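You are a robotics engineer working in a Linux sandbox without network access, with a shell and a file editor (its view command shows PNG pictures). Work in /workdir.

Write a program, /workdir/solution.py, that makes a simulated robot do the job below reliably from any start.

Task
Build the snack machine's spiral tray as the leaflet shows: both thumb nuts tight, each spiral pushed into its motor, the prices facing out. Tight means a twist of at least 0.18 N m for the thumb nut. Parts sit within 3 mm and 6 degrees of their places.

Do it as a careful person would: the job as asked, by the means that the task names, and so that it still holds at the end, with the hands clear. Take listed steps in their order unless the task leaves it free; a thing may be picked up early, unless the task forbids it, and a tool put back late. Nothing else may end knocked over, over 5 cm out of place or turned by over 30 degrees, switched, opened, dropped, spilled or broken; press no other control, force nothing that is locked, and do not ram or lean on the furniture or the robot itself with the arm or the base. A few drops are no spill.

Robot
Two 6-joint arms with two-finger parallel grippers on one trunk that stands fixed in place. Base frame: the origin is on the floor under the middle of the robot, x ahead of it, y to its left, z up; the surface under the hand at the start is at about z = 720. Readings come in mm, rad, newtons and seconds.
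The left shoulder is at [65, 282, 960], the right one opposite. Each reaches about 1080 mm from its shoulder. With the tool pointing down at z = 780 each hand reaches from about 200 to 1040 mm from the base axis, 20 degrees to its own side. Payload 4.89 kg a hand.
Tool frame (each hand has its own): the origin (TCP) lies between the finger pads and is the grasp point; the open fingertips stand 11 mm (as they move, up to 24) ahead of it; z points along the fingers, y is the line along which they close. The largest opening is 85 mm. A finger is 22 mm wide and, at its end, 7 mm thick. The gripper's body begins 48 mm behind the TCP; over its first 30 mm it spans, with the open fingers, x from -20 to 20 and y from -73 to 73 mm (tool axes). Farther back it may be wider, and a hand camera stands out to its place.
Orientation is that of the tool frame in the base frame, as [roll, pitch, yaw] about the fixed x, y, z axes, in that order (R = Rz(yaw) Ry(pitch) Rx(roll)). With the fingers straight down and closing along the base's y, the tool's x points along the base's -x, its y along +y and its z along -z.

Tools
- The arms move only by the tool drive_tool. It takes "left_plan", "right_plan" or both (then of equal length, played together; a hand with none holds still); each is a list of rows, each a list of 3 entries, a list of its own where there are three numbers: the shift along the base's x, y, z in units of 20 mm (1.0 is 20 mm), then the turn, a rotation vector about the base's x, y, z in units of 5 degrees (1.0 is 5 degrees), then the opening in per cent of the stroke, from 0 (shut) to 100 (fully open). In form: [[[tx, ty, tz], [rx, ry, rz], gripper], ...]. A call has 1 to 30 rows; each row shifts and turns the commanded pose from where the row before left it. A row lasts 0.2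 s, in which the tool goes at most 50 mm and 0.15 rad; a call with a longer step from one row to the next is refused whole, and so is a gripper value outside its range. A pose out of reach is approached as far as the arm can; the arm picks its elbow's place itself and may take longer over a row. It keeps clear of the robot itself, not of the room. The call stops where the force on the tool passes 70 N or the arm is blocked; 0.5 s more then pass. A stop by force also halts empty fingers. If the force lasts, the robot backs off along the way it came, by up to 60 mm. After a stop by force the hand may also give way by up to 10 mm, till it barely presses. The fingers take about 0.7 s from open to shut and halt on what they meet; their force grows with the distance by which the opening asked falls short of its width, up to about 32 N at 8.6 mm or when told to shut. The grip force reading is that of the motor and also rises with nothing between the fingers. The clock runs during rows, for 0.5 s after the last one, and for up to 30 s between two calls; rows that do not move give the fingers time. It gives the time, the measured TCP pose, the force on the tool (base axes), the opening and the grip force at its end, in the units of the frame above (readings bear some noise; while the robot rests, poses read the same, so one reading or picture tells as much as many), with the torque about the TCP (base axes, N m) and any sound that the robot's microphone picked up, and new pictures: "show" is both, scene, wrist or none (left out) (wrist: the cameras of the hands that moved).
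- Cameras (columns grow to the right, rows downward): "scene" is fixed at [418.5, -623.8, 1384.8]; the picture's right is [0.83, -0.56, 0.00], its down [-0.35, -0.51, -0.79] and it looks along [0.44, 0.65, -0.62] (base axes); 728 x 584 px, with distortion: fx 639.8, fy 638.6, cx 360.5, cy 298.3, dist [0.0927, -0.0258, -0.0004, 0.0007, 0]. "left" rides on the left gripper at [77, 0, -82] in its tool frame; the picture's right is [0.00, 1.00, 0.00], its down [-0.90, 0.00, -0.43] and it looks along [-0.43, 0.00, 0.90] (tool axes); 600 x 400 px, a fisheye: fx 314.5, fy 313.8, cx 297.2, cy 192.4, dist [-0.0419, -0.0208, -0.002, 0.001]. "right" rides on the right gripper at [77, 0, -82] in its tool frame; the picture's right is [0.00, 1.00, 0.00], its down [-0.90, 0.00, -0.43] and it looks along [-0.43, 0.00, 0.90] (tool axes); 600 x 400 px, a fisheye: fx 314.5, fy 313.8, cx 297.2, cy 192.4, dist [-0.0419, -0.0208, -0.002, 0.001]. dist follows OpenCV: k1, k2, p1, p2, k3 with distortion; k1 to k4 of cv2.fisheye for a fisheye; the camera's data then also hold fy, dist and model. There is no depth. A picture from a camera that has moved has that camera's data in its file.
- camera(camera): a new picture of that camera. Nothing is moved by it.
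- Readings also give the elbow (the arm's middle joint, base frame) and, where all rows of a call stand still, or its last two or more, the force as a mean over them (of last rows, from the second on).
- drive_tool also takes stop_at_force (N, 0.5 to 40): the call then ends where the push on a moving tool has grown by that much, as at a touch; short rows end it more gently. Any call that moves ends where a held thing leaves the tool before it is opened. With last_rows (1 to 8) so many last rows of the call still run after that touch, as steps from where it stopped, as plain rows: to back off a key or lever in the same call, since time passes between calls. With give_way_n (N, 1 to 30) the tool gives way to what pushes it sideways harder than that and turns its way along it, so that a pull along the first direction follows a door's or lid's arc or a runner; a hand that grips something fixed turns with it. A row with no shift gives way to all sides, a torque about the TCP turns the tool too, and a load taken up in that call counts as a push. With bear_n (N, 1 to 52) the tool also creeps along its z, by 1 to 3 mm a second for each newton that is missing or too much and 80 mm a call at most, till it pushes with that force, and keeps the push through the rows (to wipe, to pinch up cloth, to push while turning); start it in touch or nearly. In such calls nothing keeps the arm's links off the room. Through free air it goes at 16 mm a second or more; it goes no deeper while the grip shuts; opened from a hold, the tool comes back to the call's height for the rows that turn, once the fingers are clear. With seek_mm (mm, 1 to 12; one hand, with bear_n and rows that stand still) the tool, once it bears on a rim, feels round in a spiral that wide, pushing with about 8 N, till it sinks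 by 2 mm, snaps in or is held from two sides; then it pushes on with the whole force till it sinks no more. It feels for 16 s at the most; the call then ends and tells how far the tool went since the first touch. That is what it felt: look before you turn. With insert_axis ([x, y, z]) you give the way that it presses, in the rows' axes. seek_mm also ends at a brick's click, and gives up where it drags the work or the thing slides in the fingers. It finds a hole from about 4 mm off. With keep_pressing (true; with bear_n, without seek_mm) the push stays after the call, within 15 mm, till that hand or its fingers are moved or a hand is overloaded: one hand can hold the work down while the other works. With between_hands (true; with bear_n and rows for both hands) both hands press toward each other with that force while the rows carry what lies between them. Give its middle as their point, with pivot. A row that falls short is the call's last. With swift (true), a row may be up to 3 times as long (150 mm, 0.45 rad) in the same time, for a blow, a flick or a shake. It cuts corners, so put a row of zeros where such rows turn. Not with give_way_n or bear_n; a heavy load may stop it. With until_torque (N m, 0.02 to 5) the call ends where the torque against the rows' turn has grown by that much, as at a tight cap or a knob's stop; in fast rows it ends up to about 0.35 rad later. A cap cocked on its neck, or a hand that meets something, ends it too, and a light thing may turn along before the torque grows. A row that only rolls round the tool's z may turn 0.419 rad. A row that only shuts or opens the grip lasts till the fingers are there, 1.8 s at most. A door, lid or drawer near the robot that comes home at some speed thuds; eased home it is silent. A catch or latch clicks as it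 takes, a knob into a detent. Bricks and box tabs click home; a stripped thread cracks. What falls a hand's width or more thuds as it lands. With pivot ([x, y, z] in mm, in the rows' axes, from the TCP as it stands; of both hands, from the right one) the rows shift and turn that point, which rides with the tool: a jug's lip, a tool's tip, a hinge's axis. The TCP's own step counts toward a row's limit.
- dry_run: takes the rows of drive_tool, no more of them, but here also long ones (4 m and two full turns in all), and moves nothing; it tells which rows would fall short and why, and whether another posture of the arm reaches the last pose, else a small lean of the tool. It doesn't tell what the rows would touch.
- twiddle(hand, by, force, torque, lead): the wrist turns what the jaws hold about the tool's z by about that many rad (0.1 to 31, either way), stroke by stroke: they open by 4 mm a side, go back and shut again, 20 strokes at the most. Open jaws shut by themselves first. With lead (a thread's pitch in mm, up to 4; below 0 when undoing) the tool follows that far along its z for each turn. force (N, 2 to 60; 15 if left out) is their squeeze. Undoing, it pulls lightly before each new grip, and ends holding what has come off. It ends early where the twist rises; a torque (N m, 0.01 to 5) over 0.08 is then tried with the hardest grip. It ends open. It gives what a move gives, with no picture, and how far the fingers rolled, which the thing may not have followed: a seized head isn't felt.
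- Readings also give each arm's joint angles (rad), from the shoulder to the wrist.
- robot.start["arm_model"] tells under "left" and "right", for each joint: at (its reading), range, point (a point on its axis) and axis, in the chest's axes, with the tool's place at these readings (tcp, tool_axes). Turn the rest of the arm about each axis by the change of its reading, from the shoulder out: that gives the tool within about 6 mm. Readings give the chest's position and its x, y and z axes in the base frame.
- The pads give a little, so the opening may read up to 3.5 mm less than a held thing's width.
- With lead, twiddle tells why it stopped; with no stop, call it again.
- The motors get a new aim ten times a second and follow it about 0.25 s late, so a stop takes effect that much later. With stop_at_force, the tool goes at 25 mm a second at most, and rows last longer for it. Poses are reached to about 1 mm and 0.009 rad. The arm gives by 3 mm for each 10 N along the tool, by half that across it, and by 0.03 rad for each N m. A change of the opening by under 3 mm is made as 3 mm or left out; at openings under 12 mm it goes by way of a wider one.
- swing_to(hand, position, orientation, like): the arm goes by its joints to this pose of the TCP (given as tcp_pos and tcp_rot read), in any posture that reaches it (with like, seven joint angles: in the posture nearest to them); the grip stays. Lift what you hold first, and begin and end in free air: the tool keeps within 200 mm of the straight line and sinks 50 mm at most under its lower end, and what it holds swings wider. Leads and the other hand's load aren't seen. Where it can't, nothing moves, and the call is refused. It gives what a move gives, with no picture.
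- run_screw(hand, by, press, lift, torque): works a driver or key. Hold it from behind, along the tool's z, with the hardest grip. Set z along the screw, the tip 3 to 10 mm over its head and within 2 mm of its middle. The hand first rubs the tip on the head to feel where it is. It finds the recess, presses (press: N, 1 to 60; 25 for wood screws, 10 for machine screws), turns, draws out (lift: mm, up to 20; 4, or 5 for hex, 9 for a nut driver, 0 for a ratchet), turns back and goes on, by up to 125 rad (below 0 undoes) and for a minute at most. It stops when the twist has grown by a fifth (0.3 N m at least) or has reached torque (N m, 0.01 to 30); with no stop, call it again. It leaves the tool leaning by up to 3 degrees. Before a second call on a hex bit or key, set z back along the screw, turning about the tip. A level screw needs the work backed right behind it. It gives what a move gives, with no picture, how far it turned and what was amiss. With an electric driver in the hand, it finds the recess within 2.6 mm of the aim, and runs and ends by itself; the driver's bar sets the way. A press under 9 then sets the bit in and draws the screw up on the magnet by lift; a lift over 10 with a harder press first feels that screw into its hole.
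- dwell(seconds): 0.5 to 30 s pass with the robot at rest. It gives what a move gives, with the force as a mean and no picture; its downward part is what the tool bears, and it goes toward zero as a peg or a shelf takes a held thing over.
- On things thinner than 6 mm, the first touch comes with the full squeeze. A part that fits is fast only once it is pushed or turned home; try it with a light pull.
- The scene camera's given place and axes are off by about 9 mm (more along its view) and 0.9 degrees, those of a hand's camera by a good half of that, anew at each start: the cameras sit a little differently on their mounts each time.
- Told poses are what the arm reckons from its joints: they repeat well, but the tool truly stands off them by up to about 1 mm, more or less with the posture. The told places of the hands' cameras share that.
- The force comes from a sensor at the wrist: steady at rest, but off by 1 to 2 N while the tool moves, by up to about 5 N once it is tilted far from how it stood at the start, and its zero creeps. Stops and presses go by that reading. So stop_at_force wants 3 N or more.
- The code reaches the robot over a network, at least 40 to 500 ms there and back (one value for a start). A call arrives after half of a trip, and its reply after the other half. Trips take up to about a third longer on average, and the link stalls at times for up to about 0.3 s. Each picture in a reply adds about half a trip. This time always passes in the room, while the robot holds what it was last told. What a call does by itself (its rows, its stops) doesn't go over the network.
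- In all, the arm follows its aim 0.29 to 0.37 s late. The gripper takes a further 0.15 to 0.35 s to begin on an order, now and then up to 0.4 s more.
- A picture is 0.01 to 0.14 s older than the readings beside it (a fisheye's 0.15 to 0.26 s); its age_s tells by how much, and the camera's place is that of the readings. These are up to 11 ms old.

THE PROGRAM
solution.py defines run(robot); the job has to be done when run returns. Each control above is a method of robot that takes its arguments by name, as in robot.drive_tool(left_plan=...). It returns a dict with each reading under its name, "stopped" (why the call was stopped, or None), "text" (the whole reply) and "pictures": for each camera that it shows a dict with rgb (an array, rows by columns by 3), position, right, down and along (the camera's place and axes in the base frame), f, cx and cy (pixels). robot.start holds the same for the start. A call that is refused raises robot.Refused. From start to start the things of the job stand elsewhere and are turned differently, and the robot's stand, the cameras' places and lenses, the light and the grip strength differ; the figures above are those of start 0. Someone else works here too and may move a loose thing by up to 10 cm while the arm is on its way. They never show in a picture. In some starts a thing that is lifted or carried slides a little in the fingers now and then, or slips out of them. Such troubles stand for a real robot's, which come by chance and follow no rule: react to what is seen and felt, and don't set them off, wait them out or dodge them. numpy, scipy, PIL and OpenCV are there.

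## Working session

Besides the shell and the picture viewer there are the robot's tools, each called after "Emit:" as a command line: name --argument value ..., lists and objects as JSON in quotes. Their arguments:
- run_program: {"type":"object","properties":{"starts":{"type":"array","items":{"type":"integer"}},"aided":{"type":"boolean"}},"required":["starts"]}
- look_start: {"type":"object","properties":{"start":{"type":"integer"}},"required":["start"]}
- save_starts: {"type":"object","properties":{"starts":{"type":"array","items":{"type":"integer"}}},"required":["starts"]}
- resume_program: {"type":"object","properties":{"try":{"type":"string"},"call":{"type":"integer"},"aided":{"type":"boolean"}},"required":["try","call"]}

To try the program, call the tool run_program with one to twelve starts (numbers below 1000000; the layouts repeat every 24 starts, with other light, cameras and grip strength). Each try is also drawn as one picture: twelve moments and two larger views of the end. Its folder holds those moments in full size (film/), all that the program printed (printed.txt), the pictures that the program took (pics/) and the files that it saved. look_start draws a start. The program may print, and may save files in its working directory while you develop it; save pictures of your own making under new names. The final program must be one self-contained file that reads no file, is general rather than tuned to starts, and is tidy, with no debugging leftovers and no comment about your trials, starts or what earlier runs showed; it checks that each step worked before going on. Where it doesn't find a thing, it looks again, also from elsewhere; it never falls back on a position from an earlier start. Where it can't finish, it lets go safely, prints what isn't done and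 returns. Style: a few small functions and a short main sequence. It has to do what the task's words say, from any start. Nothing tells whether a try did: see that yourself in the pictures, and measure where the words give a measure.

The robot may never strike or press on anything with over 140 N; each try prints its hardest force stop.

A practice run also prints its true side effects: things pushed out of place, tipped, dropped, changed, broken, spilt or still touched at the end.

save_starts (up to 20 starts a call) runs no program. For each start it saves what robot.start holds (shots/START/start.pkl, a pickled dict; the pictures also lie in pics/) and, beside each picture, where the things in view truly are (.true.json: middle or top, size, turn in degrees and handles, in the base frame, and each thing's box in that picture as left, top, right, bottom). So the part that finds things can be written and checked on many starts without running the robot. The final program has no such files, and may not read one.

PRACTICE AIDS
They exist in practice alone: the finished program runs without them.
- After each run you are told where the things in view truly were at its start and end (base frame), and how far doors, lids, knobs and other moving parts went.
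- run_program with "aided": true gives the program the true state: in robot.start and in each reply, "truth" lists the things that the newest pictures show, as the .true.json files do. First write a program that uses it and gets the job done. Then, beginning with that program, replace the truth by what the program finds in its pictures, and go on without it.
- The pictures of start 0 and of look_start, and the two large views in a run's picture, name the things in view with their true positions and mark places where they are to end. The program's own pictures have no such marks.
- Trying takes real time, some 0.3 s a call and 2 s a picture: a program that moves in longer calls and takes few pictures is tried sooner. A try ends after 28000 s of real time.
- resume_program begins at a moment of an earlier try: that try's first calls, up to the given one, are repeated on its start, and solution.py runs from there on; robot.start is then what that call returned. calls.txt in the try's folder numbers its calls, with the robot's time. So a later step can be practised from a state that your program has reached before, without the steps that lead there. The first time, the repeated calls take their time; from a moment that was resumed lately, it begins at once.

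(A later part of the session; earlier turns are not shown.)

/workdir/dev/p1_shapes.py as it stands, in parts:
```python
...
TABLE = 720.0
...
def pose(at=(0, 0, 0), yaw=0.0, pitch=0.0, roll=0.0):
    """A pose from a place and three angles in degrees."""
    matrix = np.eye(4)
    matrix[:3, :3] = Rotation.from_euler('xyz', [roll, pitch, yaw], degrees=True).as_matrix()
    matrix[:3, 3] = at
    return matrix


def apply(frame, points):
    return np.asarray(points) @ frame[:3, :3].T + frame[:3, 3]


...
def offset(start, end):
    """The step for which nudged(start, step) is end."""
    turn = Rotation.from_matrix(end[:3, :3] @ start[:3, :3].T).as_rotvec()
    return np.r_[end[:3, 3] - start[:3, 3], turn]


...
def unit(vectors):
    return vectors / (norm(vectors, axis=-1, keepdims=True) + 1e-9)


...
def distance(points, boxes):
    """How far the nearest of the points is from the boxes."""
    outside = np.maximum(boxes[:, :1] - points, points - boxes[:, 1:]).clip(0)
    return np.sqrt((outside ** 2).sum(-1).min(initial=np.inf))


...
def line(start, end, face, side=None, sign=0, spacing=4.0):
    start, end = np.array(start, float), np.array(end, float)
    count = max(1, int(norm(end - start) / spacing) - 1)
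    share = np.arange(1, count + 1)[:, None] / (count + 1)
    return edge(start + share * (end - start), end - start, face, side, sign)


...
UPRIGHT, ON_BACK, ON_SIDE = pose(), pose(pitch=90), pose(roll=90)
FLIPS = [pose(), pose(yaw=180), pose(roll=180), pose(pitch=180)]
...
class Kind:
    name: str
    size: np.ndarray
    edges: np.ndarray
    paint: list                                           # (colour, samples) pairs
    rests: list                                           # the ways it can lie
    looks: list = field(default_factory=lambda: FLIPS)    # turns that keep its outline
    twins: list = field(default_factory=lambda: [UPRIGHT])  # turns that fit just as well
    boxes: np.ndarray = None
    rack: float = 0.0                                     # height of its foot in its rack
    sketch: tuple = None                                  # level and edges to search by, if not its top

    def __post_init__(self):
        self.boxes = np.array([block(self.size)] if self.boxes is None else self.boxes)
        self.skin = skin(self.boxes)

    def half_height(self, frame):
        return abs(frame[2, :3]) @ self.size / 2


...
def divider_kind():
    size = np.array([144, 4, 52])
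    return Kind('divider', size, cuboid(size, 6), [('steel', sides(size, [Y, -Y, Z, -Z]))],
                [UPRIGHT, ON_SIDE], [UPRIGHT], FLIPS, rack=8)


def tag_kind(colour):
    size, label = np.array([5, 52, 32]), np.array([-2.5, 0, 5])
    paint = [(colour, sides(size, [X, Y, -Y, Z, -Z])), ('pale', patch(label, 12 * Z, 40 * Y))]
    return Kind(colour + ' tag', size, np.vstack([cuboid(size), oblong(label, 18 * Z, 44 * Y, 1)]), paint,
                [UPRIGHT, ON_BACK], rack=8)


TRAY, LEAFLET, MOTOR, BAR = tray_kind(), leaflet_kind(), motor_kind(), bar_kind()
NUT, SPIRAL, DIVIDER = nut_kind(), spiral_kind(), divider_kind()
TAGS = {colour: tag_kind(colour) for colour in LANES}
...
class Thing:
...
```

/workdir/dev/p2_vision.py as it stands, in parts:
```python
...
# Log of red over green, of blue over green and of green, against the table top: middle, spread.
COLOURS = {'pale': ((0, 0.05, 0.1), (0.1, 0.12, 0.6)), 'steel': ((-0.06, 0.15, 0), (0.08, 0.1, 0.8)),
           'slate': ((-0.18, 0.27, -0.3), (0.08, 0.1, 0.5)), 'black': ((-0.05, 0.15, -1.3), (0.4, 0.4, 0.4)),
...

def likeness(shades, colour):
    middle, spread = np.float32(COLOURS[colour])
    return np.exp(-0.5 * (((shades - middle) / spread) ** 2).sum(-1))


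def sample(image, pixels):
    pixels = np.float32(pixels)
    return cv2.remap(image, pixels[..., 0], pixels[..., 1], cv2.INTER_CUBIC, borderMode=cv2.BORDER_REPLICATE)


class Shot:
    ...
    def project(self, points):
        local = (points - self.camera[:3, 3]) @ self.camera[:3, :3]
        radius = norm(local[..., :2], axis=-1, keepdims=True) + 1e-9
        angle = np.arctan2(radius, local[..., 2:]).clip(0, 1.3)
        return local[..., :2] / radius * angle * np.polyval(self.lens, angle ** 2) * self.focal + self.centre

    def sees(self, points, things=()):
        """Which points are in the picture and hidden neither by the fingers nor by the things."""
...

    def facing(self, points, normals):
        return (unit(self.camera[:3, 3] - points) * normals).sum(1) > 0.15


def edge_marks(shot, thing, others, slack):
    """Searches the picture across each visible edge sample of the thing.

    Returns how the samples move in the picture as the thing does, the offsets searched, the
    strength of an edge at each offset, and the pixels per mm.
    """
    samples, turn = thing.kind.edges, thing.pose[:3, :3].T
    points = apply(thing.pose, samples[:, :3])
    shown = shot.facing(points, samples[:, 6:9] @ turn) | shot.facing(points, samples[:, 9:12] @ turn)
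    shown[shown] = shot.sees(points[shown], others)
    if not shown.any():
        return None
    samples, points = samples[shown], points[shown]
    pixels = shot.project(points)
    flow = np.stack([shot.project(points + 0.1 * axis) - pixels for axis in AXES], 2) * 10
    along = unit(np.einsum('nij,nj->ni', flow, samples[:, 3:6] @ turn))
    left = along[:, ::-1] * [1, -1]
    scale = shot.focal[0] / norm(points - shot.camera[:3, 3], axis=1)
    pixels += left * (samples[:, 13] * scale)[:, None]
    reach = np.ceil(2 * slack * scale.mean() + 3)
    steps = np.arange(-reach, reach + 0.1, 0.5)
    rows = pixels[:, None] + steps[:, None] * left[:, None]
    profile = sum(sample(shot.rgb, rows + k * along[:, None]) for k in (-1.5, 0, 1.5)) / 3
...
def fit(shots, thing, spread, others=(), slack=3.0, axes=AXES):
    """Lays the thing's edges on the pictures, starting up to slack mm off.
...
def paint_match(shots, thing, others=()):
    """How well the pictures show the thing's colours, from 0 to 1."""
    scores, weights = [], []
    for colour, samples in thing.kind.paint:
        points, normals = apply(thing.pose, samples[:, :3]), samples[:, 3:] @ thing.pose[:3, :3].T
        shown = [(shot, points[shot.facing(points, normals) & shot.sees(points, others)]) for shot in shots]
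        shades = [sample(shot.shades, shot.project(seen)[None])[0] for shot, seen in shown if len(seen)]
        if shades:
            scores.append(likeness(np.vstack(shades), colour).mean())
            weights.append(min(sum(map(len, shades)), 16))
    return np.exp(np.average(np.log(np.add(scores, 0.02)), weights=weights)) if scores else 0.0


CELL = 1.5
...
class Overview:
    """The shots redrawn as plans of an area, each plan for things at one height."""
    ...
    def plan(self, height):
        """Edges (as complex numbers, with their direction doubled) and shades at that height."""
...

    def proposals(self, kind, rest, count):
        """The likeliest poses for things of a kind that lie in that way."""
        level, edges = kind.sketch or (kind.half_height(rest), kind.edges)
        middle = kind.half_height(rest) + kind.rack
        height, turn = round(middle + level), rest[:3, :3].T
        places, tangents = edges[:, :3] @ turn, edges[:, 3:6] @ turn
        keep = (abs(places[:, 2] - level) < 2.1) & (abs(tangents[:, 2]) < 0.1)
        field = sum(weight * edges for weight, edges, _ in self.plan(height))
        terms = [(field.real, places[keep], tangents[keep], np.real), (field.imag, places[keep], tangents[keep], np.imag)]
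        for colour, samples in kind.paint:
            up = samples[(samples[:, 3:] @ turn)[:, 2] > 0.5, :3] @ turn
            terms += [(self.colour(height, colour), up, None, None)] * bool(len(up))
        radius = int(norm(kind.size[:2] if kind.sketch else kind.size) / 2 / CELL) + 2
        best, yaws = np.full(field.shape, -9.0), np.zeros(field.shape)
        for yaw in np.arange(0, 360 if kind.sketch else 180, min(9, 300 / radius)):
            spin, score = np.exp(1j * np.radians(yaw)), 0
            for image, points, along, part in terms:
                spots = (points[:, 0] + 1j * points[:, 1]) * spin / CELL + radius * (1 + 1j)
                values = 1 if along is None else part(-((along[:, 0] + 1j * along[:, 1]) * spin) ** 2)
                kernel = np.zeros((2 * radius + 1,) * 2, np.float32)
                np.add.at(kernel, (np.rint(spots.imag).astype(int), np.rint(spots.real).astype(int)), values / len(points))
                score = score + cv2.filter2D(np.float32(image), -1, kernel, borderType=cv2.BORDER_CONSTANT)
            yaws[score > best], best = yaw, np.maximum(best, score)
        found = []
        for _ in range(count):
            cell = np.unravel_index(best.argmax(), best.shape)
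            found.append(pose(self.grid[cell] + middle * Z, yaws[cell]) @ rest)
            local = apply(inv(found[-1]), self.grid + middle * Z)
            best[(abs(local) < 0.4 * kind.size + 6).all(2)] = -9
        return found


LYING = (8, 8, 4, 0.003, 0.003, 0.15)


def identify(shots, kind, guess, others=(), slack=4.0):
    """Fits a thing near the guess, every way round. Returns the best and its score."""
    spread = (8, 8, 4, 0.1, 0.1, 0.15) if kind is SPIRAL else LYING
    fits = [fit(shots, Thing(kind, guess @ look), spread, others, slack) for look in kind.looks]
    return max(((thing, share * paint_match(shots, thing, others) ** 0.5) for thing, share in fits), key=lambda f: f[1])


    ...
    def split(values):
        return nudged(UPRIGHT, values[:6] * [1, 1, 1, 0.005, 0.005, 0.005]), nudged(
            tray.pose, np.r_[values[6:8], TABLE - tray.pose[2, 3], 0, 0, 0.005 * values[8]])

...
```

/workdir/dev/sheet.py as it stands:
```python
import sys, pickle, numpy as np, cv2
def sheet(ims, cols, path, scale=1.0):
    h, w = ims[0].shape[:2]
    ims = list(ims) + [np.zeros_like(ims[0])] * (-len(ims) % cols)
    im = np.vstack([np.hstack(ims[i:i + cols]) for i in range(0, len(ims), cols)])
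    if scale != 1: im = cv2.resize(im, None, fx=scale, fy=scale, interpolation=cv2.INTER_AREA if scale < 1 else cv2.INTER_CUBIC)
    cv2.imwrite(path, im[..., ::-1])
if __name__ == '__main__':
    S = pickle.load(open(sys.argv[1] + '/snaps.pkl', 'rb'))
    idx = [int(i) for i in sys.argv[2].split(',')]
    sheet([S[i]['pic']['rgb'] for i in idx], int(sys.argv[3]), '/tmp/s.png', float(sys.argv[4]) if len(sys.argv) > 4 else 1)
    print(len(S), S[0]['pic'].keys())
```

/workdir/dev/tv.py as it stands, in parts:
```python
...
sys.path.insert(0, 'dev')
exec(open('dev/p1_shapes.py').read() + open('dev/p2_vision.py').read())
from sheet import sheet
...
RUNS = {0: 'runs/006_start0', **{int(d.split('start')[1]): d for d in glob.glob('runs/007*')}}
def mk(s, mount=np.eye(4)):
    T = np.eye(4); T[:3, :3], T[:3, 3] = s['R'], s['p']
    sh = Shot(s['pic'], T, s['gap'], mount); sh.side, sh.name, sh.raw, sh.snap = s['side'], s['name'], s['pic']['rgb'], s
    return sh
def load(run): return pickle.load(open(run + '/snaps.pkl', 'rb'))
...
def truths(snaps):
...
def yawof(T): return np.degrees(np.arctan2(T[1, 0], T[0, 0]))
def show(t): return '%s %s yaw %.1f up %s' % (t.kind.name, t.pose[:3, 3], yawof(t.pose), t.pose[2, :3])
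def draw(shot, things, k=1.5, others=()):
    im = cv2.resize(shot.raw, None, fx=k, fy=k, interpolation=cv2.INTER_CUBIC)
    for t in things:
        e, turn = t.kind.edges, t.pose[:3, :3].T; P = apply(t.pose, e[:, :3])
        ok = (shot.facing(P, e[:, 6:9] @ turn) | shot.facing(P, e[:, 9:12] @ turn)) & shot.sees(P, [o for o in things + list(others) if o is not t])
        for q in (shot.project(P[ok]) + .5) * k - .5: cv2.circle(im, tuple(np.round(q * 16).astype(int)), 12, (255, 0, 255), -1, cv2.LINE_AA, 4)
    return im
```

```bash
cd /workdir; python - <<'E'
s=open('dev/p2_vision.py').read()
a=s.index("    def proposals(self"); b=s.index("LYING = (")
s=s[:a]+'''    def proposals(self, kind, rest, count):
        """The likeliest poses for things of a kind that lie in that way."""
        level, edges = kind.sketch or (kind.half_height(rest), kind.edges)
        middle = kind.half_height(rest) + kind.rack
        height, turn = round(middle + level), rest[:3, :3].T
        edges = np.hstack([edges[:, :3] @ turn, edges[:, 3:6] @ turn])
        edges = edges[(abs(edges[:, 2] - level) < 2.1) & (abs(edges[:, 5]) < 0.1)]
        edges = edges[::len(edges) // 50 + 1]
        tops = [(colour, samples[(samples[:, 3:] @ turn)[:, 2] > 0.5, :3] @ turn) for colour, samples in kind.paint]
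        field = sum(weight * lines for weight, lines, _ in self.plan(height))
        images = [field.real, field.imag] + [self.colour(height, colour) for colour, _ in tops]
        radius = int(norm(kind.size) / 2 / CELL) + 10
        images = [np.pad(np.float32(image), radius) for image in images]
        stride = 1 + radius // 70
        grid, (rows, columns) = self.grid[::stride, ::stride] + middle * Z, field.shape
        best, yaws = np.full(grid.shape[:2], -9.0), np.zeros(grid.shape[:2])
        for yaw in np.arange(0, 360 if kind.sketch else 180, min(9, 150 * stride / radius)):
            spin, score = np.exp(1j * np.radians(yaw)), np.zeros(best.shape, np.float32)
            across = -((edges[:, 3] + 1j * edges[:, 4]) * spin) ** 2
            terms = [(edges, across.real), (edges, across.imag)] + [(top, np.ones(len(top))) for _, top in tops]
            for image, (points, values) in zip(images, terms):
                for spot, value in zip((points[:, 0] + 1j * points[:, 1]) * spin / CELL, values):
                    row, column = radius + round(spot.imag), radius + round(spot.real)
                    score += np.float32(value / len(points)) * image[row:row + rows:stride, column:column + columns:stride]
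            yaws[score > best], best = yaw, np.maximum(best, score)
        found = []
        for _ in range(count):
            cell = np.unravel_index(best.argmax(), best.shape)
            found.append(pose(grid[cell], yaws[cell]) @ rest)
            best[(abs(apply(inv(found[-1]), grid)) < 0.4 * kind.size + 6).all(2)] = -9
        return found


'''+s[b:]
s=s.replace("sum(weight * edges for weight, edges, _","sum(weight * lines for weight, lines, _")
open('dev/p2_vision.py','w').write(s)
E
cat >> dev/tv.py <<'E'
def calibrated(n):
    M = pickle.load(open('dev/mounts.pkl', 'rb')); S = load(RUNS[n])
    return [mk(s, M[n, s['side']][0]) for s in S], truths(S), Thing(TRAY, M[n, 'left'][1])
E
cat > /tmp/f.py <<'E'
exec(open('dev/tv.py').read())
from collections import defaultdict
C=defaultdict(list); ims=[]; Q=defaultdict(list)
for n in sorted(RUNS):
    shots,TT,tray=calibrated(n); TT=[t for t in TT if t.kind is not TRAY]+[tray]; F=[]
    for t in TT:
        oth=[o for o in TT if o is not t]
        near=sorted(shots,key=lambda s:norm(s.camera[:3,3]-t.pose[:3,3]))[:6]
        f,q=identify(near,t.kind,t.pose,oth,slack=3); F.append(f)
        f,sh=fit(near,f,LYING,oth,1)
        Q[t.kind.name].append(np.r_[sh,paint_match(near,f,oth),offset(t.pose,f.pose)[:3],(yawof(f.pose)-yawof(t.pose)+90)%180-90,(f.pose[:3,0]@t.pose[:3,0])>0])
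        for colour,samples in t.kind.paint:
            P,N=apply(f.pose,samples[:,:3]),samples[:,3:]@f.pose[:3,:3].T
            for s in near:
                ok=s.facing(P,N)&s.sees(P,oth)
                if ok.any(): C[colour,t.kind.name].append(sample(s.shades,s.project(P[ok])[None])[0])
    if n in(4,16): ims+=[draw(shots[i],F) for i in (7,16)]
for k in sorted(C):
    v=np.vstack(C[k]); print(k,'med',np.median(v,0),'lo',np.percentile(v,10,0),'hi',np.percentile(v,90,0))
for k in Q: v=np.array(Q[k]); print(k,len(v),'mean',v.mean(0),'sd',v.std(0),'min',v[:,:2].min(0))
sheet(ims,2,'/tmp/s.png')
E
time python /tmp/f.py
```

```text
('black', 'spiral') med [ 0.14 -0.14 -1.36] lo [ 0.01 -0.38 -1.64] hi [ 0.24  0.05 -0.59]
('blue', 'blue tag') med [-0.21  0.4  -0.76] lo [-0.47 -0.28 -1.26] hi [ 0.2   0.54 -0.41]
('blue', 'tray') med [-0.4   0.45 -0.45] lo [-0.64  0.17 -0.65] hi [-0.1   0.58  0.  ]
('green', 'green tag') med [-0.51 -0.24 -0.36] lo [-0.74 -0.42 -0.93] hi [-0.16 -0.17 -0.12]
('green', 'tray') med [-0.56 -0.15 -0.14] lo [-0.71 -0.22 -0.42] hi [-0.26 -0.01  0.12]
('orange', 'orange tag') med [ 0.47 -0.63 -0.4 ] lo [ 0.32 -0.81 -0.85] hi [ 0.52 -0.42 -0.22]
('orange', 'tray') med [ 0.45 -0.45 -0.23] lo [ 0.3  -0.6  -0.48] hi [ 0.5  -0.28  0.02]
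('pale', 'blue tag') med [-0.02  0.08 -0.16] lo [-0.06  0.02 -0.53] hi [-0.    0.15  0.07]
('pale', 'green tag') med [-0.03  0.   -0.29] lo [-0.08 -0.03 -0.59] hi [0.01 0.03 0.01]
('pale', 'motor') med [-0.01  0.03  0.06] lo [-0.03 -0.02 -0.4 ] hi [0.01 0.05 0.34]
('pale', 'orange tag') med [ 0.09 -0.02 -0.15] lo [ 0.01 -0.1  -0.38] hi [0.18 0.02 0.08]
('pale', 'purple tag') med [ 0.06  0.05 -0.4 ] lo [ 0.03  0.02 -0.61] hi [ 0.12  0.1  -0.13]
('purple', 'purple tag') med [ 0.44  0.35 -0.88] lo [ 0.26 -0.22 -1.09] hi [ 0.6   0.55 -0.62]
('purple', 'tray') med [ 0.48  0.5  -0.78] lo [ 0.21  0.3  -0.98] hi [ 0.59  0.59 -0.17]
('red', 'motor') med [ 0.49 -0.05 -0.91] lo [ 0.22 -0.1  -1.26] hi [ 0.74 -0.   -0.4 ]
('slate', 'tray') med [-0.09  0.15 -0.29] lo [-0.1   0.13 -0.5 ] hi [-0.07  0.16 -0.14]
('steel', 'bar') med [-0.05  0.11  0.32] lo [-0.06  0.1  -0.12] hi [-0.01  0.15  0.53]
('steel', 'divider') med [-0.03  0.08 -0.07] lo [-0.05 -0.02 -0.92] hi [0.07 0.11 0.16]
motor 52 mean [ 0.65  0.72 -0.32 -0.08 -1.6  -0.28  0.98] sd [0.06 0.12 0.8  1.35 0.96 0.92 0.14] min [0.52 0.51]
bar 13 mean [ 0.62  0.76 -0.01 -0.1   0.72 -0.07  1.  ] sd [0.19 0.22 1.24 0.79 0.93 0.39 0.  ] min [0. 0.]
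spiral 52 mean [ 0.66  0.47 -0.43  0.65  0.85  0.19  1.  ] sd [0.06 0.13 1.19 1.31 1.02 0.65 0.  ] min [0.54 0.28]
divider 39 mean [ 0.73  0.59 -0.05  0.43 -0.15 -0.08  1.  ] sd [0.09 0.09 0.96 1.24 2.33 0.42 0.  ] min [0.51 0.38]
blue tag 13 mean [ 0.69  0.49  0.77 -0.43 -2.62  0.08  1.  ] sd [0.06 0.15 1.74 1.6  3.01 2.04 0.  ] min [0.59 0.26]
purple tag 13 mean [ 0.73  0.54 -0.49  0.11 -0.65 -0.01  1.  ] sd [0.06 0.05 0.97 1.51 1.79 0.65 0.  ] min [0.62 0.46]
orange tag 13 mean [ 0.69  0.62 -0.45  0.09 -0.68 -0.06  1.  ] sd [0.05 0.07 0.81 1.1  2.38 0.77 0.  ] min [0.61 0.44]
green tag 2 mean [ 0.74  0.55 -1.14  0.45  0.41  0.39  1.  ] sd [0.02 0.01 0.74 1.01 0.33 0.32 0.  ] min [0.72 0.53]
tray 13 mean [ 0.68  0.55 -0.11  0.11 -0.03 -0.05  1.  ] sd [0.03 0.03 0.16 0.1  0.08 0.07 0.  ] min [0.62 0.49]
real	0m48.837s
user	0m48.394s
sys	0m0.471s
```

View /tmp/s.png

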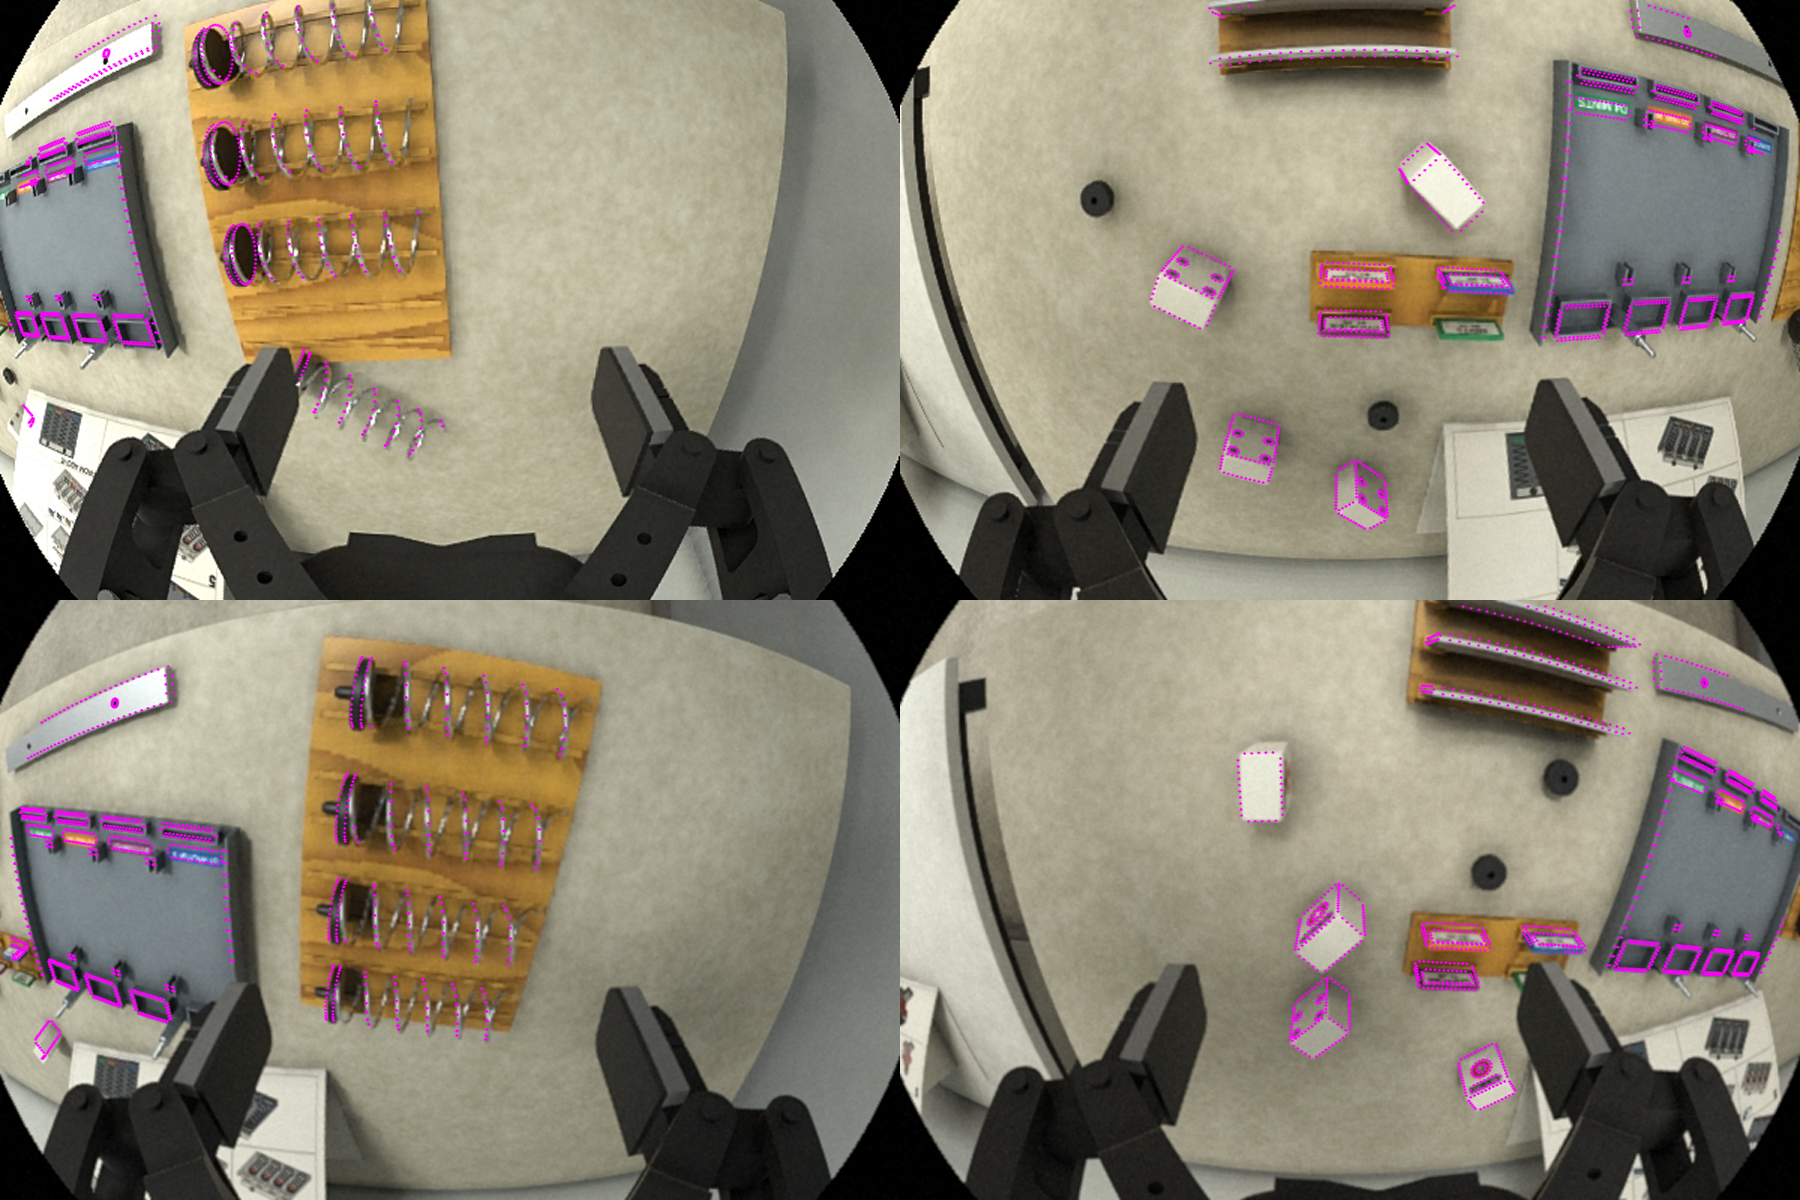

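```bash
cd /workdir; python - <<'E'
s=open('dev/p1_shapes.py').read()
s=s.replace("count = max(1, int(norm(end - start) / spacing) - 1)","count = max(3, int(norm(end - start) / spacing) - 1)")
s=s.replace("""    sketch: tuple = None ""","""    holder: float = 0.0                                   # how high the rack hides it when upright
    sketch: tuple = None """)
s=s.replace("[UPRIGHT], FLIPS, rack=8)","[UPRIGHT], FLIPS, rack=8, holder=27)").replace("[UPRIGHT, ON_BACK], rack=8)","[UPRIGHT, ON_BACK], rack=8, holder=19)")
open('dev/p1_shapes.py','w').write(s)
s=open('dev/p2_vision.py').read()
a=s.index("COLOURS = "); b=s.index("def likeness")
s=s[:a]+'''COLOURS = {'pale': ((0, 0.03, 0.05), (0.08, 0.08, 0.5)), 'steel': ((-0.04, 0.11, 0.05), (0.06, 0.06, 0.7)),
           'slate': ((-0.09, 0.15, -0.3), (0.06, 0.07, 0.4)), 'black': ((0.03, 0.03, -1.35), (0.3, 0.35, 0.35)),
           'wood': ((0.27, -0.7, -0.4), (0.1, 0.25, 0.6)), 'red': ((0.6, -0.05, -0.9), (0.3, 0.15, 0.5)),
           'blue': ((-0.45, 0.47, -0.6), (0.3, 0.2, 0.5)), 'purple': ((0.5, 0.48, -0.85), (0.2, 0.2, 0.5)),
           'orange': ((0.48, -0.55, -0.3), (0.09, 0.3, 0.5)), 'green': ((-0.58, -0.2, -0.25), (0.25, 0.15, 0.5))}


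'''+s[b:]
s=s.replace("""    def facing(self, points, normals):
        return (unit(self.camera[:3, 3] - points) * normals).sum(1) > 0.15
""","""    def shows(self, thing, places, normals, others):
        \"\"\"Which samples on the thing are in view: one of their faces must face the camera.\"\"\"
        points = apply(thing.pose, places)
        faces = normals.reshape(len(points), -1, 3) @ thing.pose[:3, :3].T
        shown = ((unit(self.camera[:3, 3] - points)[:, None] * faces).sum(2) > 0.15).any(1)
        shown &= points[:, 2] > TABLE - 9 + (thing.kind.holder + 9) * (abs(thing.pose[2, 2]) > 0.9 and thing.kind.holder > 0)
        shown[shown] = self.sees(points[shown], others)
        return shown, points[shown]
""")
s=s.replace("""    samples, turn = thing.kind.edges, thing.pose[:3, :3].T
    points = apply(thing.pose, samples[:, :3])
    shown = shot.facing(points, samples[:, 6:9] @ turn) | shot.facing(points, samples[:, 9:12] @ turn)
    shown[shown] = shot.sees(points[shown], others)
    if not shown.any():
        return None
    samples, points = samples[shown], points[shown]
    pixels = shot.project(points)
""","""    shown, points = shot.shows(thing, thing.kind.edges[:, :3], thing.kind.edges[:, 6:12], others)
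    if not shown.any():
        return None
    samples, turn, pixels = thing.kind.edges[shown], thing.pose[:3, :3].T, shot.project(points)
""")
s=s.replace("""        points, normals = apply(thing.pose, samples[:, :3]), samples[:, 3:] @ thing.pose[:3, :3].T
        shown = [(shot, points[shot.facing(points, normals) & shot.sees(points, others)]) for shot in shots]
""","""        shown = [(shot, shot.shows(thing, samples[:, :3], samples[:, 3:], others)[1]) for shot in shots]
""")
s=s.replace("        shown &= points[:, 2] > TABLE - 9 + (thing.kind.holder + 9) * (abs(thing.pose[2, 2]) > 0.9 and thing.kind.holder > 0)\n","""        if thing.kind.holder and abs(thing.pose[2, 2]) > 0.9:
            shown &= points[:, 2] > TABLE + thing.kind.holder
""")
a=s.index("def identify("); b=s.index("def calibrate")
s=s[:a]+'''def best_shots(shots, thing, others, count=5):
    """The shots that show the most of the thing, and largest."""
    def worth(shot):
        edges = thing.kind.edges[::3]
        shown, points = shot.shows(thing, edges[:, :3], edges[:, 6:12], others)
        return (norm(points - shot.camera[:3, 3], axis=1) ** -3).sum()
    return sorted(shots, key=worth)[-count:]


def identify(shots, kind, guess, others=(), slack=4.0):
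    """Fits a thing near the guess, every way round. Returns the best fit and its score."""
    spread = (8, 8, 4, 0.1, 0.1, 0.15) if kind is SPIRAL else LYING
    shots = best_shots(shots, Thing(kind, guess), others)
    fits = [fit(shots, Thing(kind, guess @ look), spread, others, slack) for look in kind.looks]
    return max(((thing, share * paint_match(shots, thing, others) ** 0.5) for thing, share in fits), key=lambda f: f[1])


def overlaps(one, other):
    return distance(apply(inv(other.pose) @ one.pose, one.kind.skin * 0.6), other.kind.boxes) == 0


def detect(overview, kind, count, others, rests):
    """Up to that many things of a kind, the surest first."""
    guesses = [guess for rest in rests for guess in overview.proposals(kind, rest, 2 * count + 3)]
    found = []
    for thing, score in sorted((identify(overview.shots, kind, g, others) for g in guesses), key=lambda f: -f[1]):
        thing.score = score
        if not any(overlaps(thing, other) for other in found + list(others)):
            found.append(thing)
    return found


'''+s[b:]
open('dev/p2_vision.py','w').write(s)
s=open('dev/tv.py').read()
s=s.replace("""        e, turn = t.kind.edges, t.pose[:3, :3].T; P = apply(t.pose, e[:, :3])
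        ok = (shot.facing(P, e[:, 6:9] @ turn) | shot.facing(P, e[:, 9:12] @ turn)) & shot.sees(P, [o for o in things + list(others) if o is not t])
        for q in (shot.project(P[ok])""","""        e = t.kind.edges; P = shot.shows(t, e[:, :3], e[:, 6:12], [o for o in things + list(others) if o is not t])[1]
        for q in (shot.project(P)""")
open('dev/tv.py','w').write(s)
E
cat > dev/t_det.py <<'E'
exec(open('dev/tv.py').read())
cv2.setNumThreads(1)
COUNT={LEAFLET:1,BAR:1,DIVIDER:3,**{k:1 for k in TAGS.values()},MOTOR:4,NUT:2,SPIRAL:4}
for n in map(int,sys.argv[1].split(',')):
    shots,TT,tray=calibrated(n); t0=time.time(); ov=Overview([s for s in shots if s.name=='survey']); known=[tray]; line=[]
    for k,c in COUNT.items():
        F=detect(ov,k,c,known,k.rests[:1]); known+=F[:c]
        def mark(f):
            d=[t for t in TT if t.kind is k and norm(t.pose[:3,3]-f.pose[:3,3])<6]
            return '' if d and (d[0].pose[:3,0]@f.pose[:3,0]>.99 and f.pose[2,2]>.9 or k in(BAR,DIVIDER,SPIRAL)) else '!' if d else '?'
        line.append(k.name[:3]+' '+' '.join('%.0f%s'%(100*f.score,mark(f) if k not in(NUT,LEAFLET) and i<c else '') for i,f in enumerate(F[:c]))+' |%.0f'%(100*F[c].score if len(F)>c else 0))
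    print(n,'; '.join(line),round(time.time()-t0),flush=True)
    pickle.dump([(t.kind.name,t.pose) for t in known],open('dev/found%d.pkl'%n,'wb'))
E
export OMP_NUM_THREADS=1; (python dev/t_det.py 0,1,2,3,4,9,10 > /tmp/a.txt 2>&1 &  python dev/t_det.py 11,13,14,16,19,22 > /tmp/b.txt 2>&1; wait); cat /tmp/a.txt /tmp/b.txt
```

```text
0 lea 50 |45; bar 63 |30; div 86 77 73 |25; blu 26? |26; pur 47! |27; ora 59! |27; gre 56 |27; mot 78! 60 60 55 |29; nut 68 64 |35; spi 60 58 53 51 |27 26
1 lea 66 |52; bar 62 |0; div 67 62 60 |32; blu 62 |31; pur 48 |26; ora 54 |26; gre 60? |0; mot 58 57 54 54 |32; nut 55 52 |38; spi 50 48 46 43 |22 25
2 lea 71 |46; bar 55 |0; div 55 55 52 |23; blu 60 |26; pur 53! |24; ora 54 |24; gre 58? |0; mot 63 59 57 44 |31; nut 65 58 |40; spi 54 48 45 43 |21 25
3 lea 45 |39; bar 70 |31; div 57 53 50? |34; blu 57 |25; pur 52 |25; ora 52 |25; gre 59? |12; mot 57 54 53 52 |37; nut 65 60 |44; spi 55 51 49 29? |27 23
4 lea 44 |43; bar 42 |27; div 41 38 38 |24; blu 42? |34; pur 39 |27; ora 36 |19; gre 41? |19; mot 55 50 48 41 |40; nut 57 56 |38; spi 55 51 50 44 |0 23
9 lea 66 |36; bar 42 |0; div 45 45 36 |26; blu 45 |22; pur 35! |19; ora 34 |19; gre 43? |23; mot 49 45 44 35? |26; nut 50 47 |43; spi 53 46 44 31? |27 25
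10 lea 53 |0; bar 15? |11; div 63 58 53 |30; blu 56 |29; pur 45 |24; ora 48 |24; gre 57 |9; mot 52 48 47 47 |30; nut 54 49 |43; spi 61 57 48 44 |29 25
11 lea 49 |37; bar 23? |0; div 30? 0 0 |0; blu 42 |34; pur 52? |27; ora 61! |22; gre 48? |9; mot 72 67! 56 52 |31; nut 56 53 |34; spi 56 47 47 45 |24 24
13 lea 77 |51; bar 69 |0; div 59 55 54 |32; blu 58 |27; pur 49! |25; ora 56 |25; gre 58? |7; mot 63 59 57 55 |43; nut 57 56 |43; spi 62 61 55 40? |30 25
14 lea 44 |41; bar 72? |28; div 64 48? 47? |32; blu 40? |28; pur 38? |18; ora 44 |9; gre 52? |9; mot 49 47 39 36? |36; nut 44 36 |36; spi 55 53 50 41? |0 24
16 lea 67 |44; bar 58 |25; div 56 55 51 |27; blu 54 |23; pur 44 |19; ora 46 |20; gre 49? |11; mot 61 56 48 48 |34; nut 60 58 |36; spi 58 55 43 31? |22 24
19 lea 76 |49; bar 66 |30; div 55 48 48 |33; blu 54 |22; pur 39 |22; ora 43! |22; gre 50? |11; mot 59 55 49 42? |42; nut 65 62 |47; spi 57 53 52 40? |26 22
22 lea 71 |41; bar 57 |0; div 68 61 56 |25; blu 55 |25; pur 40! |24; ora 59 |24; gre 55? |14; mot 62 61 58 53 |38; nut 65 62 |46; spi 63 59 38? 31? |0 25
```

```bash
cd /workdir; cat >> dev/tv.py <<'E'
KINDS = {k.name: k for k in [TRAY, LEAFLET, MOTOR, BAR, NUT, SPIRAL, DIVIDER, *TAGS.values()]}
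def found(n): return [Thing(KINDS[k], T) for k, T in pickle.load(open('dev/found%d.pkl' % n, 'rb'))]
def crop(shot, things, at, r=60, k=3, others=()):
    return cv2.getRectSubPix(draw(shot, things, k, others), (int(2 * r * k), int(2 * r * k)), tuple((shot.project(np.array(at, float)[None])[0] + .5) * k - .5))
E
cat > /tmp/f.py <<'E'
exec(open('dev/tv.py').read())
ims=[]
for n,name,i in [(0,'blue tag',0),(0,'purple tag',0),(0,'motor',0),(11,'orange tag',0),(14,'motor',3),(9,'motor',3),(19,'motor',3),(3,'spiral',3),(9,'spiral',3),(16,'spiral',3)]:
    shots,TT,tray=calibrated(n); F=found(n); f=[t for t in F if t.kind.name==name][i]; oth=[o for o in F if o is not f]
    t=min([t for t in TT if t.kind is f.kind],key=lambda t:norm(t.pose[:3,3]-f.pose[:3,3])); print(n,show(f),'| true',show(t))
    B=best_shots([s for s in shots if s.name=='survey'],f,oth)
    ims+=[crop(s,[f],f.pose[:3,3],50 if name!='spiral' else 100,3 if name!='spiral' else 1.5,oth) for s in B[-3:]]
sheet(ims,6,'/tmp/s.png')
for n in (10,11,14): 
    shots,TT,tray=calibrated(n); print([show(t) for t in TT+found(n) if t.kind in(BAR,DIVIDER)])
E
python /tmp/f.py
```

```text
0 blue tag [707.57 242.02 748.24] yaw 177.3 up [ 0.  0. -1.] | true blue tag [ 843. -103.  744.] yaw 4.0 up [0. 0. 1.]
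0 purple tag [ 888.99 -188.97  741.97] yaw -177.4 up [ 0. -0. -1.] | true purple tag [ 889. -191.  744.] yaw 4.0 up [0. 0. 1.]
0 motor [ 599.99 -229.93  747.22] yaw -155.2 up [-0. -0. -1.] | true motor [ 600. -231.  748.] yaw -157.0 up [0. 0. 1.]
11 orange tag [ 913.32 -169.83  742.02] yaw -178.9 up [-0.  0.  1.] | true orange tag [ 913. -170.  744.] yaw 2.0 up [0. 0. 1.]
14 motor [643.64 203.42 740.83] yaw 176.0 up [ 0. -0. -1.] | true motor [ 760. -186.  748.] yaw 78.0 up [0. 0. 1.]
9 motor [ 520.79 -303.7   745.95] yaw 2.0 up [-0. -0. -1.] | true motor [ 730. -195.  748.] yaw 135.0 up [0. 0. 1.]
19 motor [ 588.23 -145.4   746.9 ] yaw 1.8 up [ 0. -0.  1.] | true motor [748. -57. 748.] yaw 7.0 up [0. 0. 1.]
3 spiral [938.97 492.1  750.8 ] yaw -18.9 up [-0.03  0.91 -0.41] | true spiral [836.17 499.41 750.  ] yaw -99.0 up [0. 0. 1.]
9 spiral [ 508.54 -506.29  747.1 ] yaw -24.3 up [-0.11 -0.04  0.99] | true spiral [641.39 550.49 750.  ] yaw -93.0 up [0. 0. 1.]
16 spiral [ 531.52 -526.94  751.09] yaw -4.2 up [-0.1  -0.85 -0.51] | true spiral [742.17 568.41 750.  ] yaw -99.0 up [0. 0. 1.]
['bar [625. 183. 726.] yaw -1.0 up [-0.  0.  1.]', 'divider [ 646. -100.  754.] yaw 91.0 up [0. 0. 1.]', 'divider [ 681. -100.  754.] yaw 91.0 up [0. 0. 1.]', 'divider [716. -99. 754.] yaw 91.0 up [0. 0. 1.]', 'bar [645.36 180.09 727.33] yaw 167.6 up [ 0. -0.  1.]', 'divider [716.36 -99.49 753.92] yaw 90.4 up [0. 0. 1.]', 'divider [ 646.68 -101.09  754.06] yaw 91.0 up [-0. -0.  1.]', 'divider [ 681.65 -100.04  753.88] yaw 90.5 up [-0.  0.  1.]']
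['bar [604. 104. 726.] yaw 179.0 up [0. 0. 1.]', 'divider [ 668. -128.  754.] yaw 105.0 up [0. 0. 1.]', 'divider [ 702. -119.  754.] yaw 105.0 up [0. 0. 1.]', 'divider [ 736. -110.  754.] yaw 105.0 up [0. 0. 1.]', 'bar [600.33 253.94 726.07] yaw 4.4 up [0. 0. 1.]', 'divider [ 646.02 -584.84  756.71] yaw -0.3 up [0. 0. 1.]', 'divider [ 734.5 -108.5  754. ] yaw 105.7 up [0. 0. 1.]', 'divider [ 701.5 -122.   754. ] yaw 105.7 up [0. 0. 1.]']
['bar [611. 121. 726.] yaw 180.0 up [0. 0. 1.]', 'divider [ 585. -208.  754.] yaw 101.0 up [0. 0. 1.]', 'divider [ 619. -202.  754.] yaw 101.0 up [0. 0. 1.]', 'divider [ 653. -195.  754.] yaw 101.0 up [0. 0. 1.]', 'bar [616.94 119.58 723.72] yaw 1.0 up [-0. -0.  1.]', 'divider [ 654.34 -197.67  755.63] yaw 100.2 up [-0.  0.  1.]', 'divider [ 619.06 -212.21  766.38] yaw 100.2 up [ 0. -0.  1.]', 'divider [ 587.75 -208.99  746.51] yaw 100.1 up [-0. -0.  1.]']
```

View /tmp/s.png

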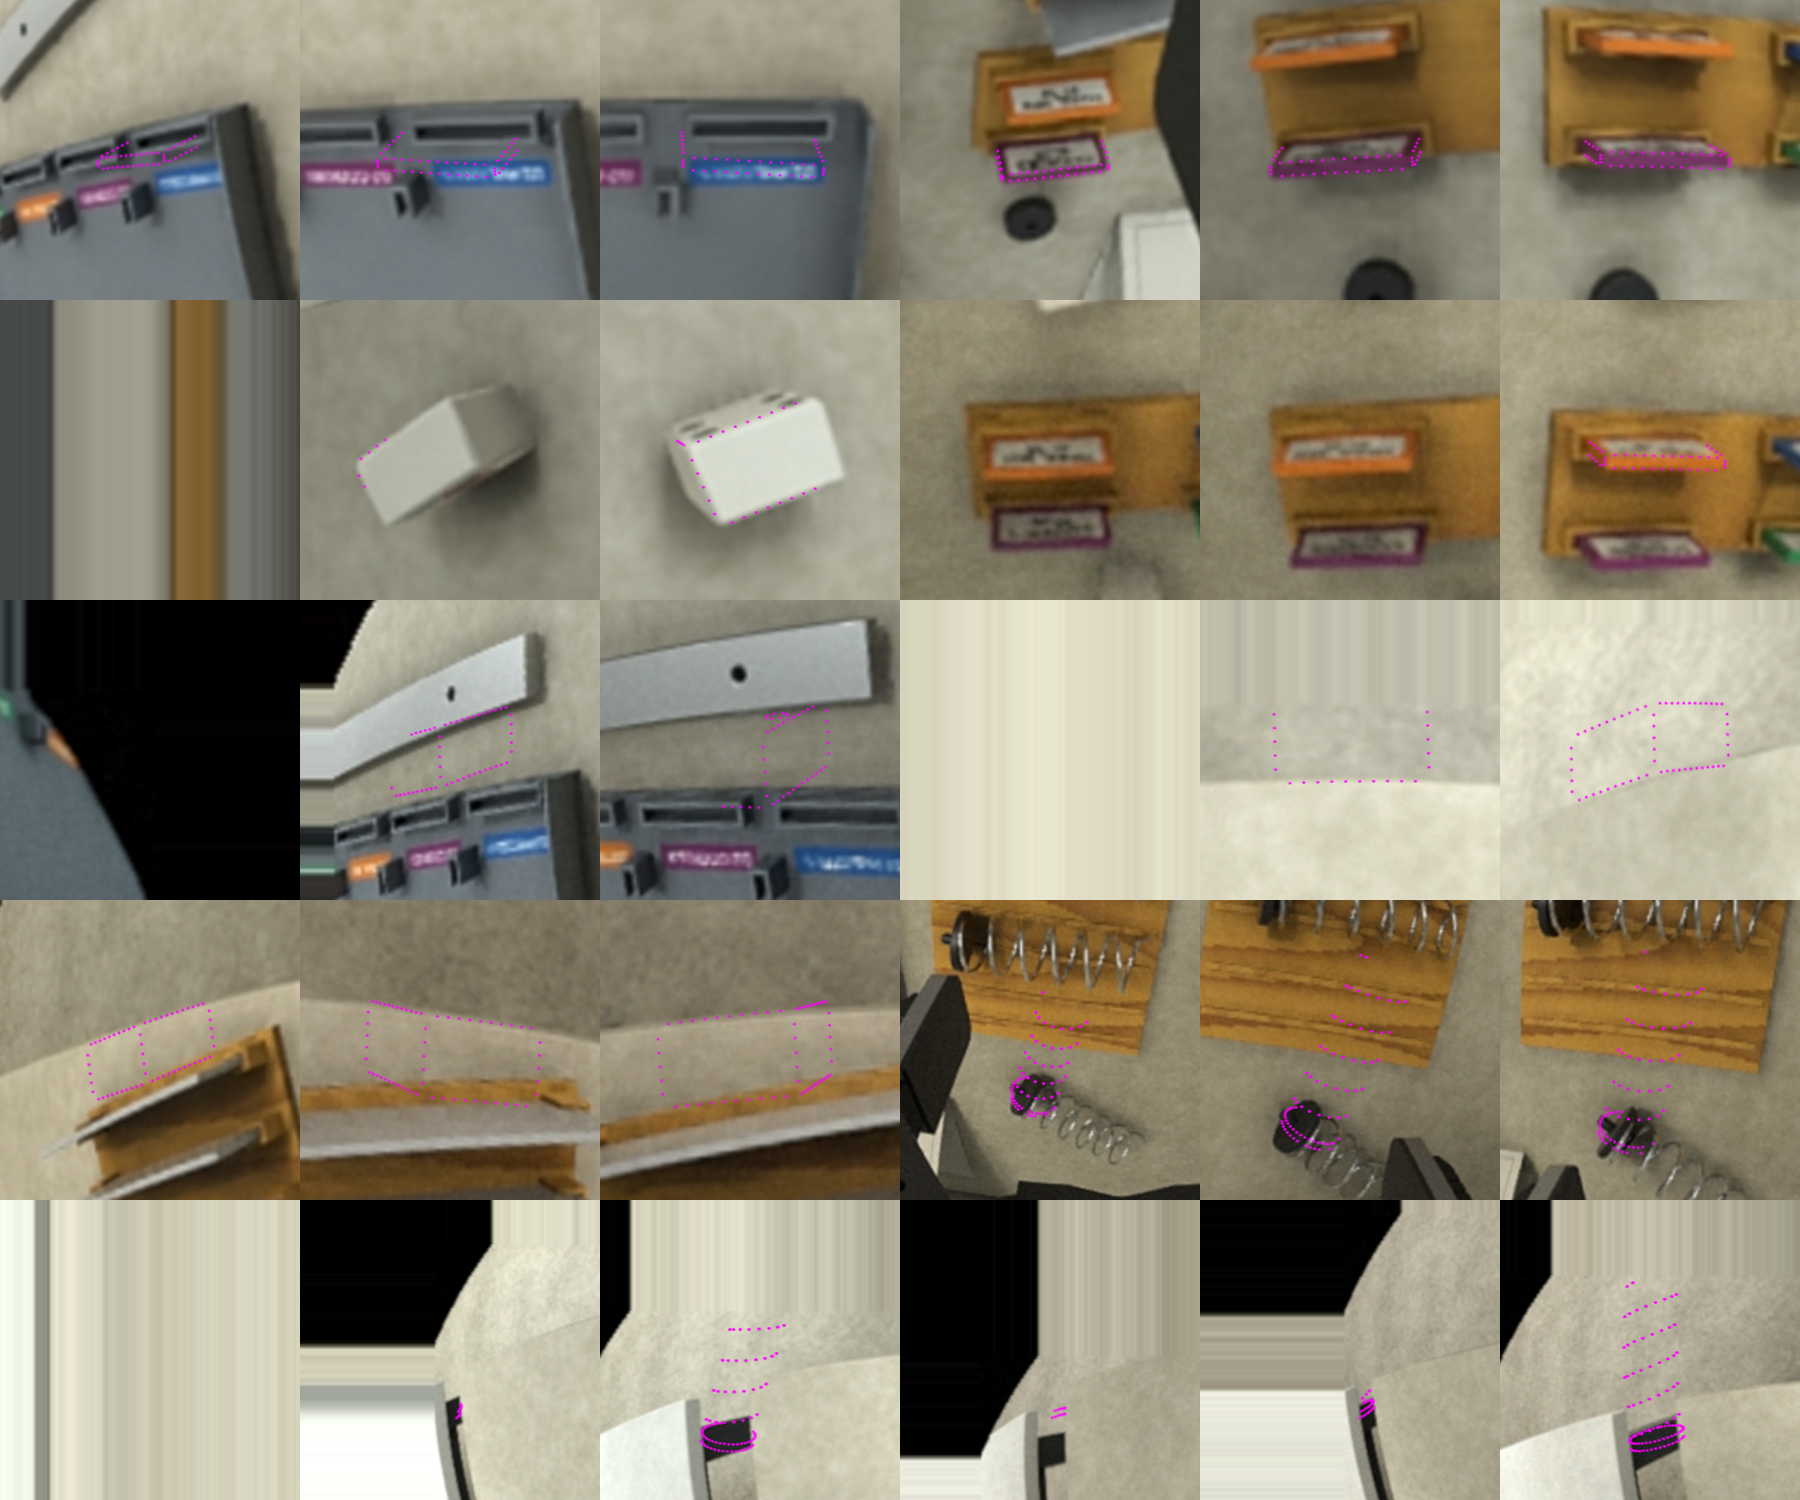

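```bash
cd /workdir; cat > /tmp/f.py <<'E'
exec(open('dev/tv.py').read())
for n in sorted(RUNS): print(n,show(found(n)[1]))
ims=[]
for n in (19,13):
    shots,TT,tray=calibrated(n); f=found(n)[1]; B=best_shots(shots,f,[],8)
    for _ in range(2): f,q=fit(B,f,(8,8,.1,.001,.05,.05),slack=5,axes=f.pose[:3,:3])
    print(show(f),q, 35+np.degrees(np.arcsin(-f.pose[2,0])))
    up=np.array([.574,0,.819]); s,y=np.meshgrid(np.arange(340,-20,-.5),np.arange(225,-225,-.5),indexing='ij')
    P=apply(f.pose,3*Z+s[...,None]*up+y[...,None]*Y)
    st=[np.where(b.sees(P.reshape(-1,3)).reshape(s.shape)[...,None],sample(b.rgb,b.project(P)),np.nan) for b in B[-5:]]
    im=np.nan_to_num(np.nanmedian(st,0)).clip(0,255).astype(np.uint8).copy()
    for k in range(-200,201,20): cv2.line(im,((225-k)*2,700),((225-k)*2,720 if k%100==0 else 708),(255,0,255))
    for k in range(0,340,20): cv2.line(im,(0,(340-k)*2),(20 if k%100==0 else 8,(340-k)*2),(255,0,255))
    ims.append(im)
sheet(ims,2,'/tmp/s.png')
E
python /tmp/f.py 2>&1 | grep -v -i "nan"
```

```text
0 leaflet [529.8  -10.5  720.15] yaw 0.0 up [-0. -0.  1.]
1 leaflet [948.36  16.35 722.87] yaw 5.3 up [ 0. -0.  1.]
2 leaflet [1036.42  176.83  725.06] yaw -8.2 up [-0.  0.  1.]
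3 leaflet [795.37 394.48 722.18] yaw -98.4 up [-0. -0.  1.]
4 leaflet [ 529.91 -369.23  718.36] yaw -179.3 up [0. 0. 1.]
9 leaflet [ 753.46 -603.94  711.06] yaw -89.8 up [ 0. -0.  1.]
10 leaflet [579.28 125.87 716.71] yaw 0.0 up [ 0. -0.  1.]
11 leaflet [577.11 -56.8  725.47] yaw -0.0 up [ 0. -0.  1.]
13 leaflet [1030.39  165.11  724.39] yaw 5.3 up [ 0. -0.  1.]
14 leaflet [531.39  43.86 716.92] yaw -0.2 up [-0.  0.  1.]
16 leaflet [1034.97  226.14  719.88] yaw 5.3 up [0. 0. 1.]
19 leaflet [1039.78  124.87  725.03] yaw 9.5 up [-0. -0.  1.]
22 leaflet [1035.04  109.95  724.96] yaw -1.6 up [ 0. -0.  1.]
leaflet [1043.24  128.15  725.22] yaw 7.7 up [ 0.07 -0.    1.  ] 0.468073966362787 30.97487899378016
leaflet [1041.16  165.95  725.21] yaw 5.8 up [ 0.15 -0.    0.99] 0.7718409081965913 26.123832355028973
```

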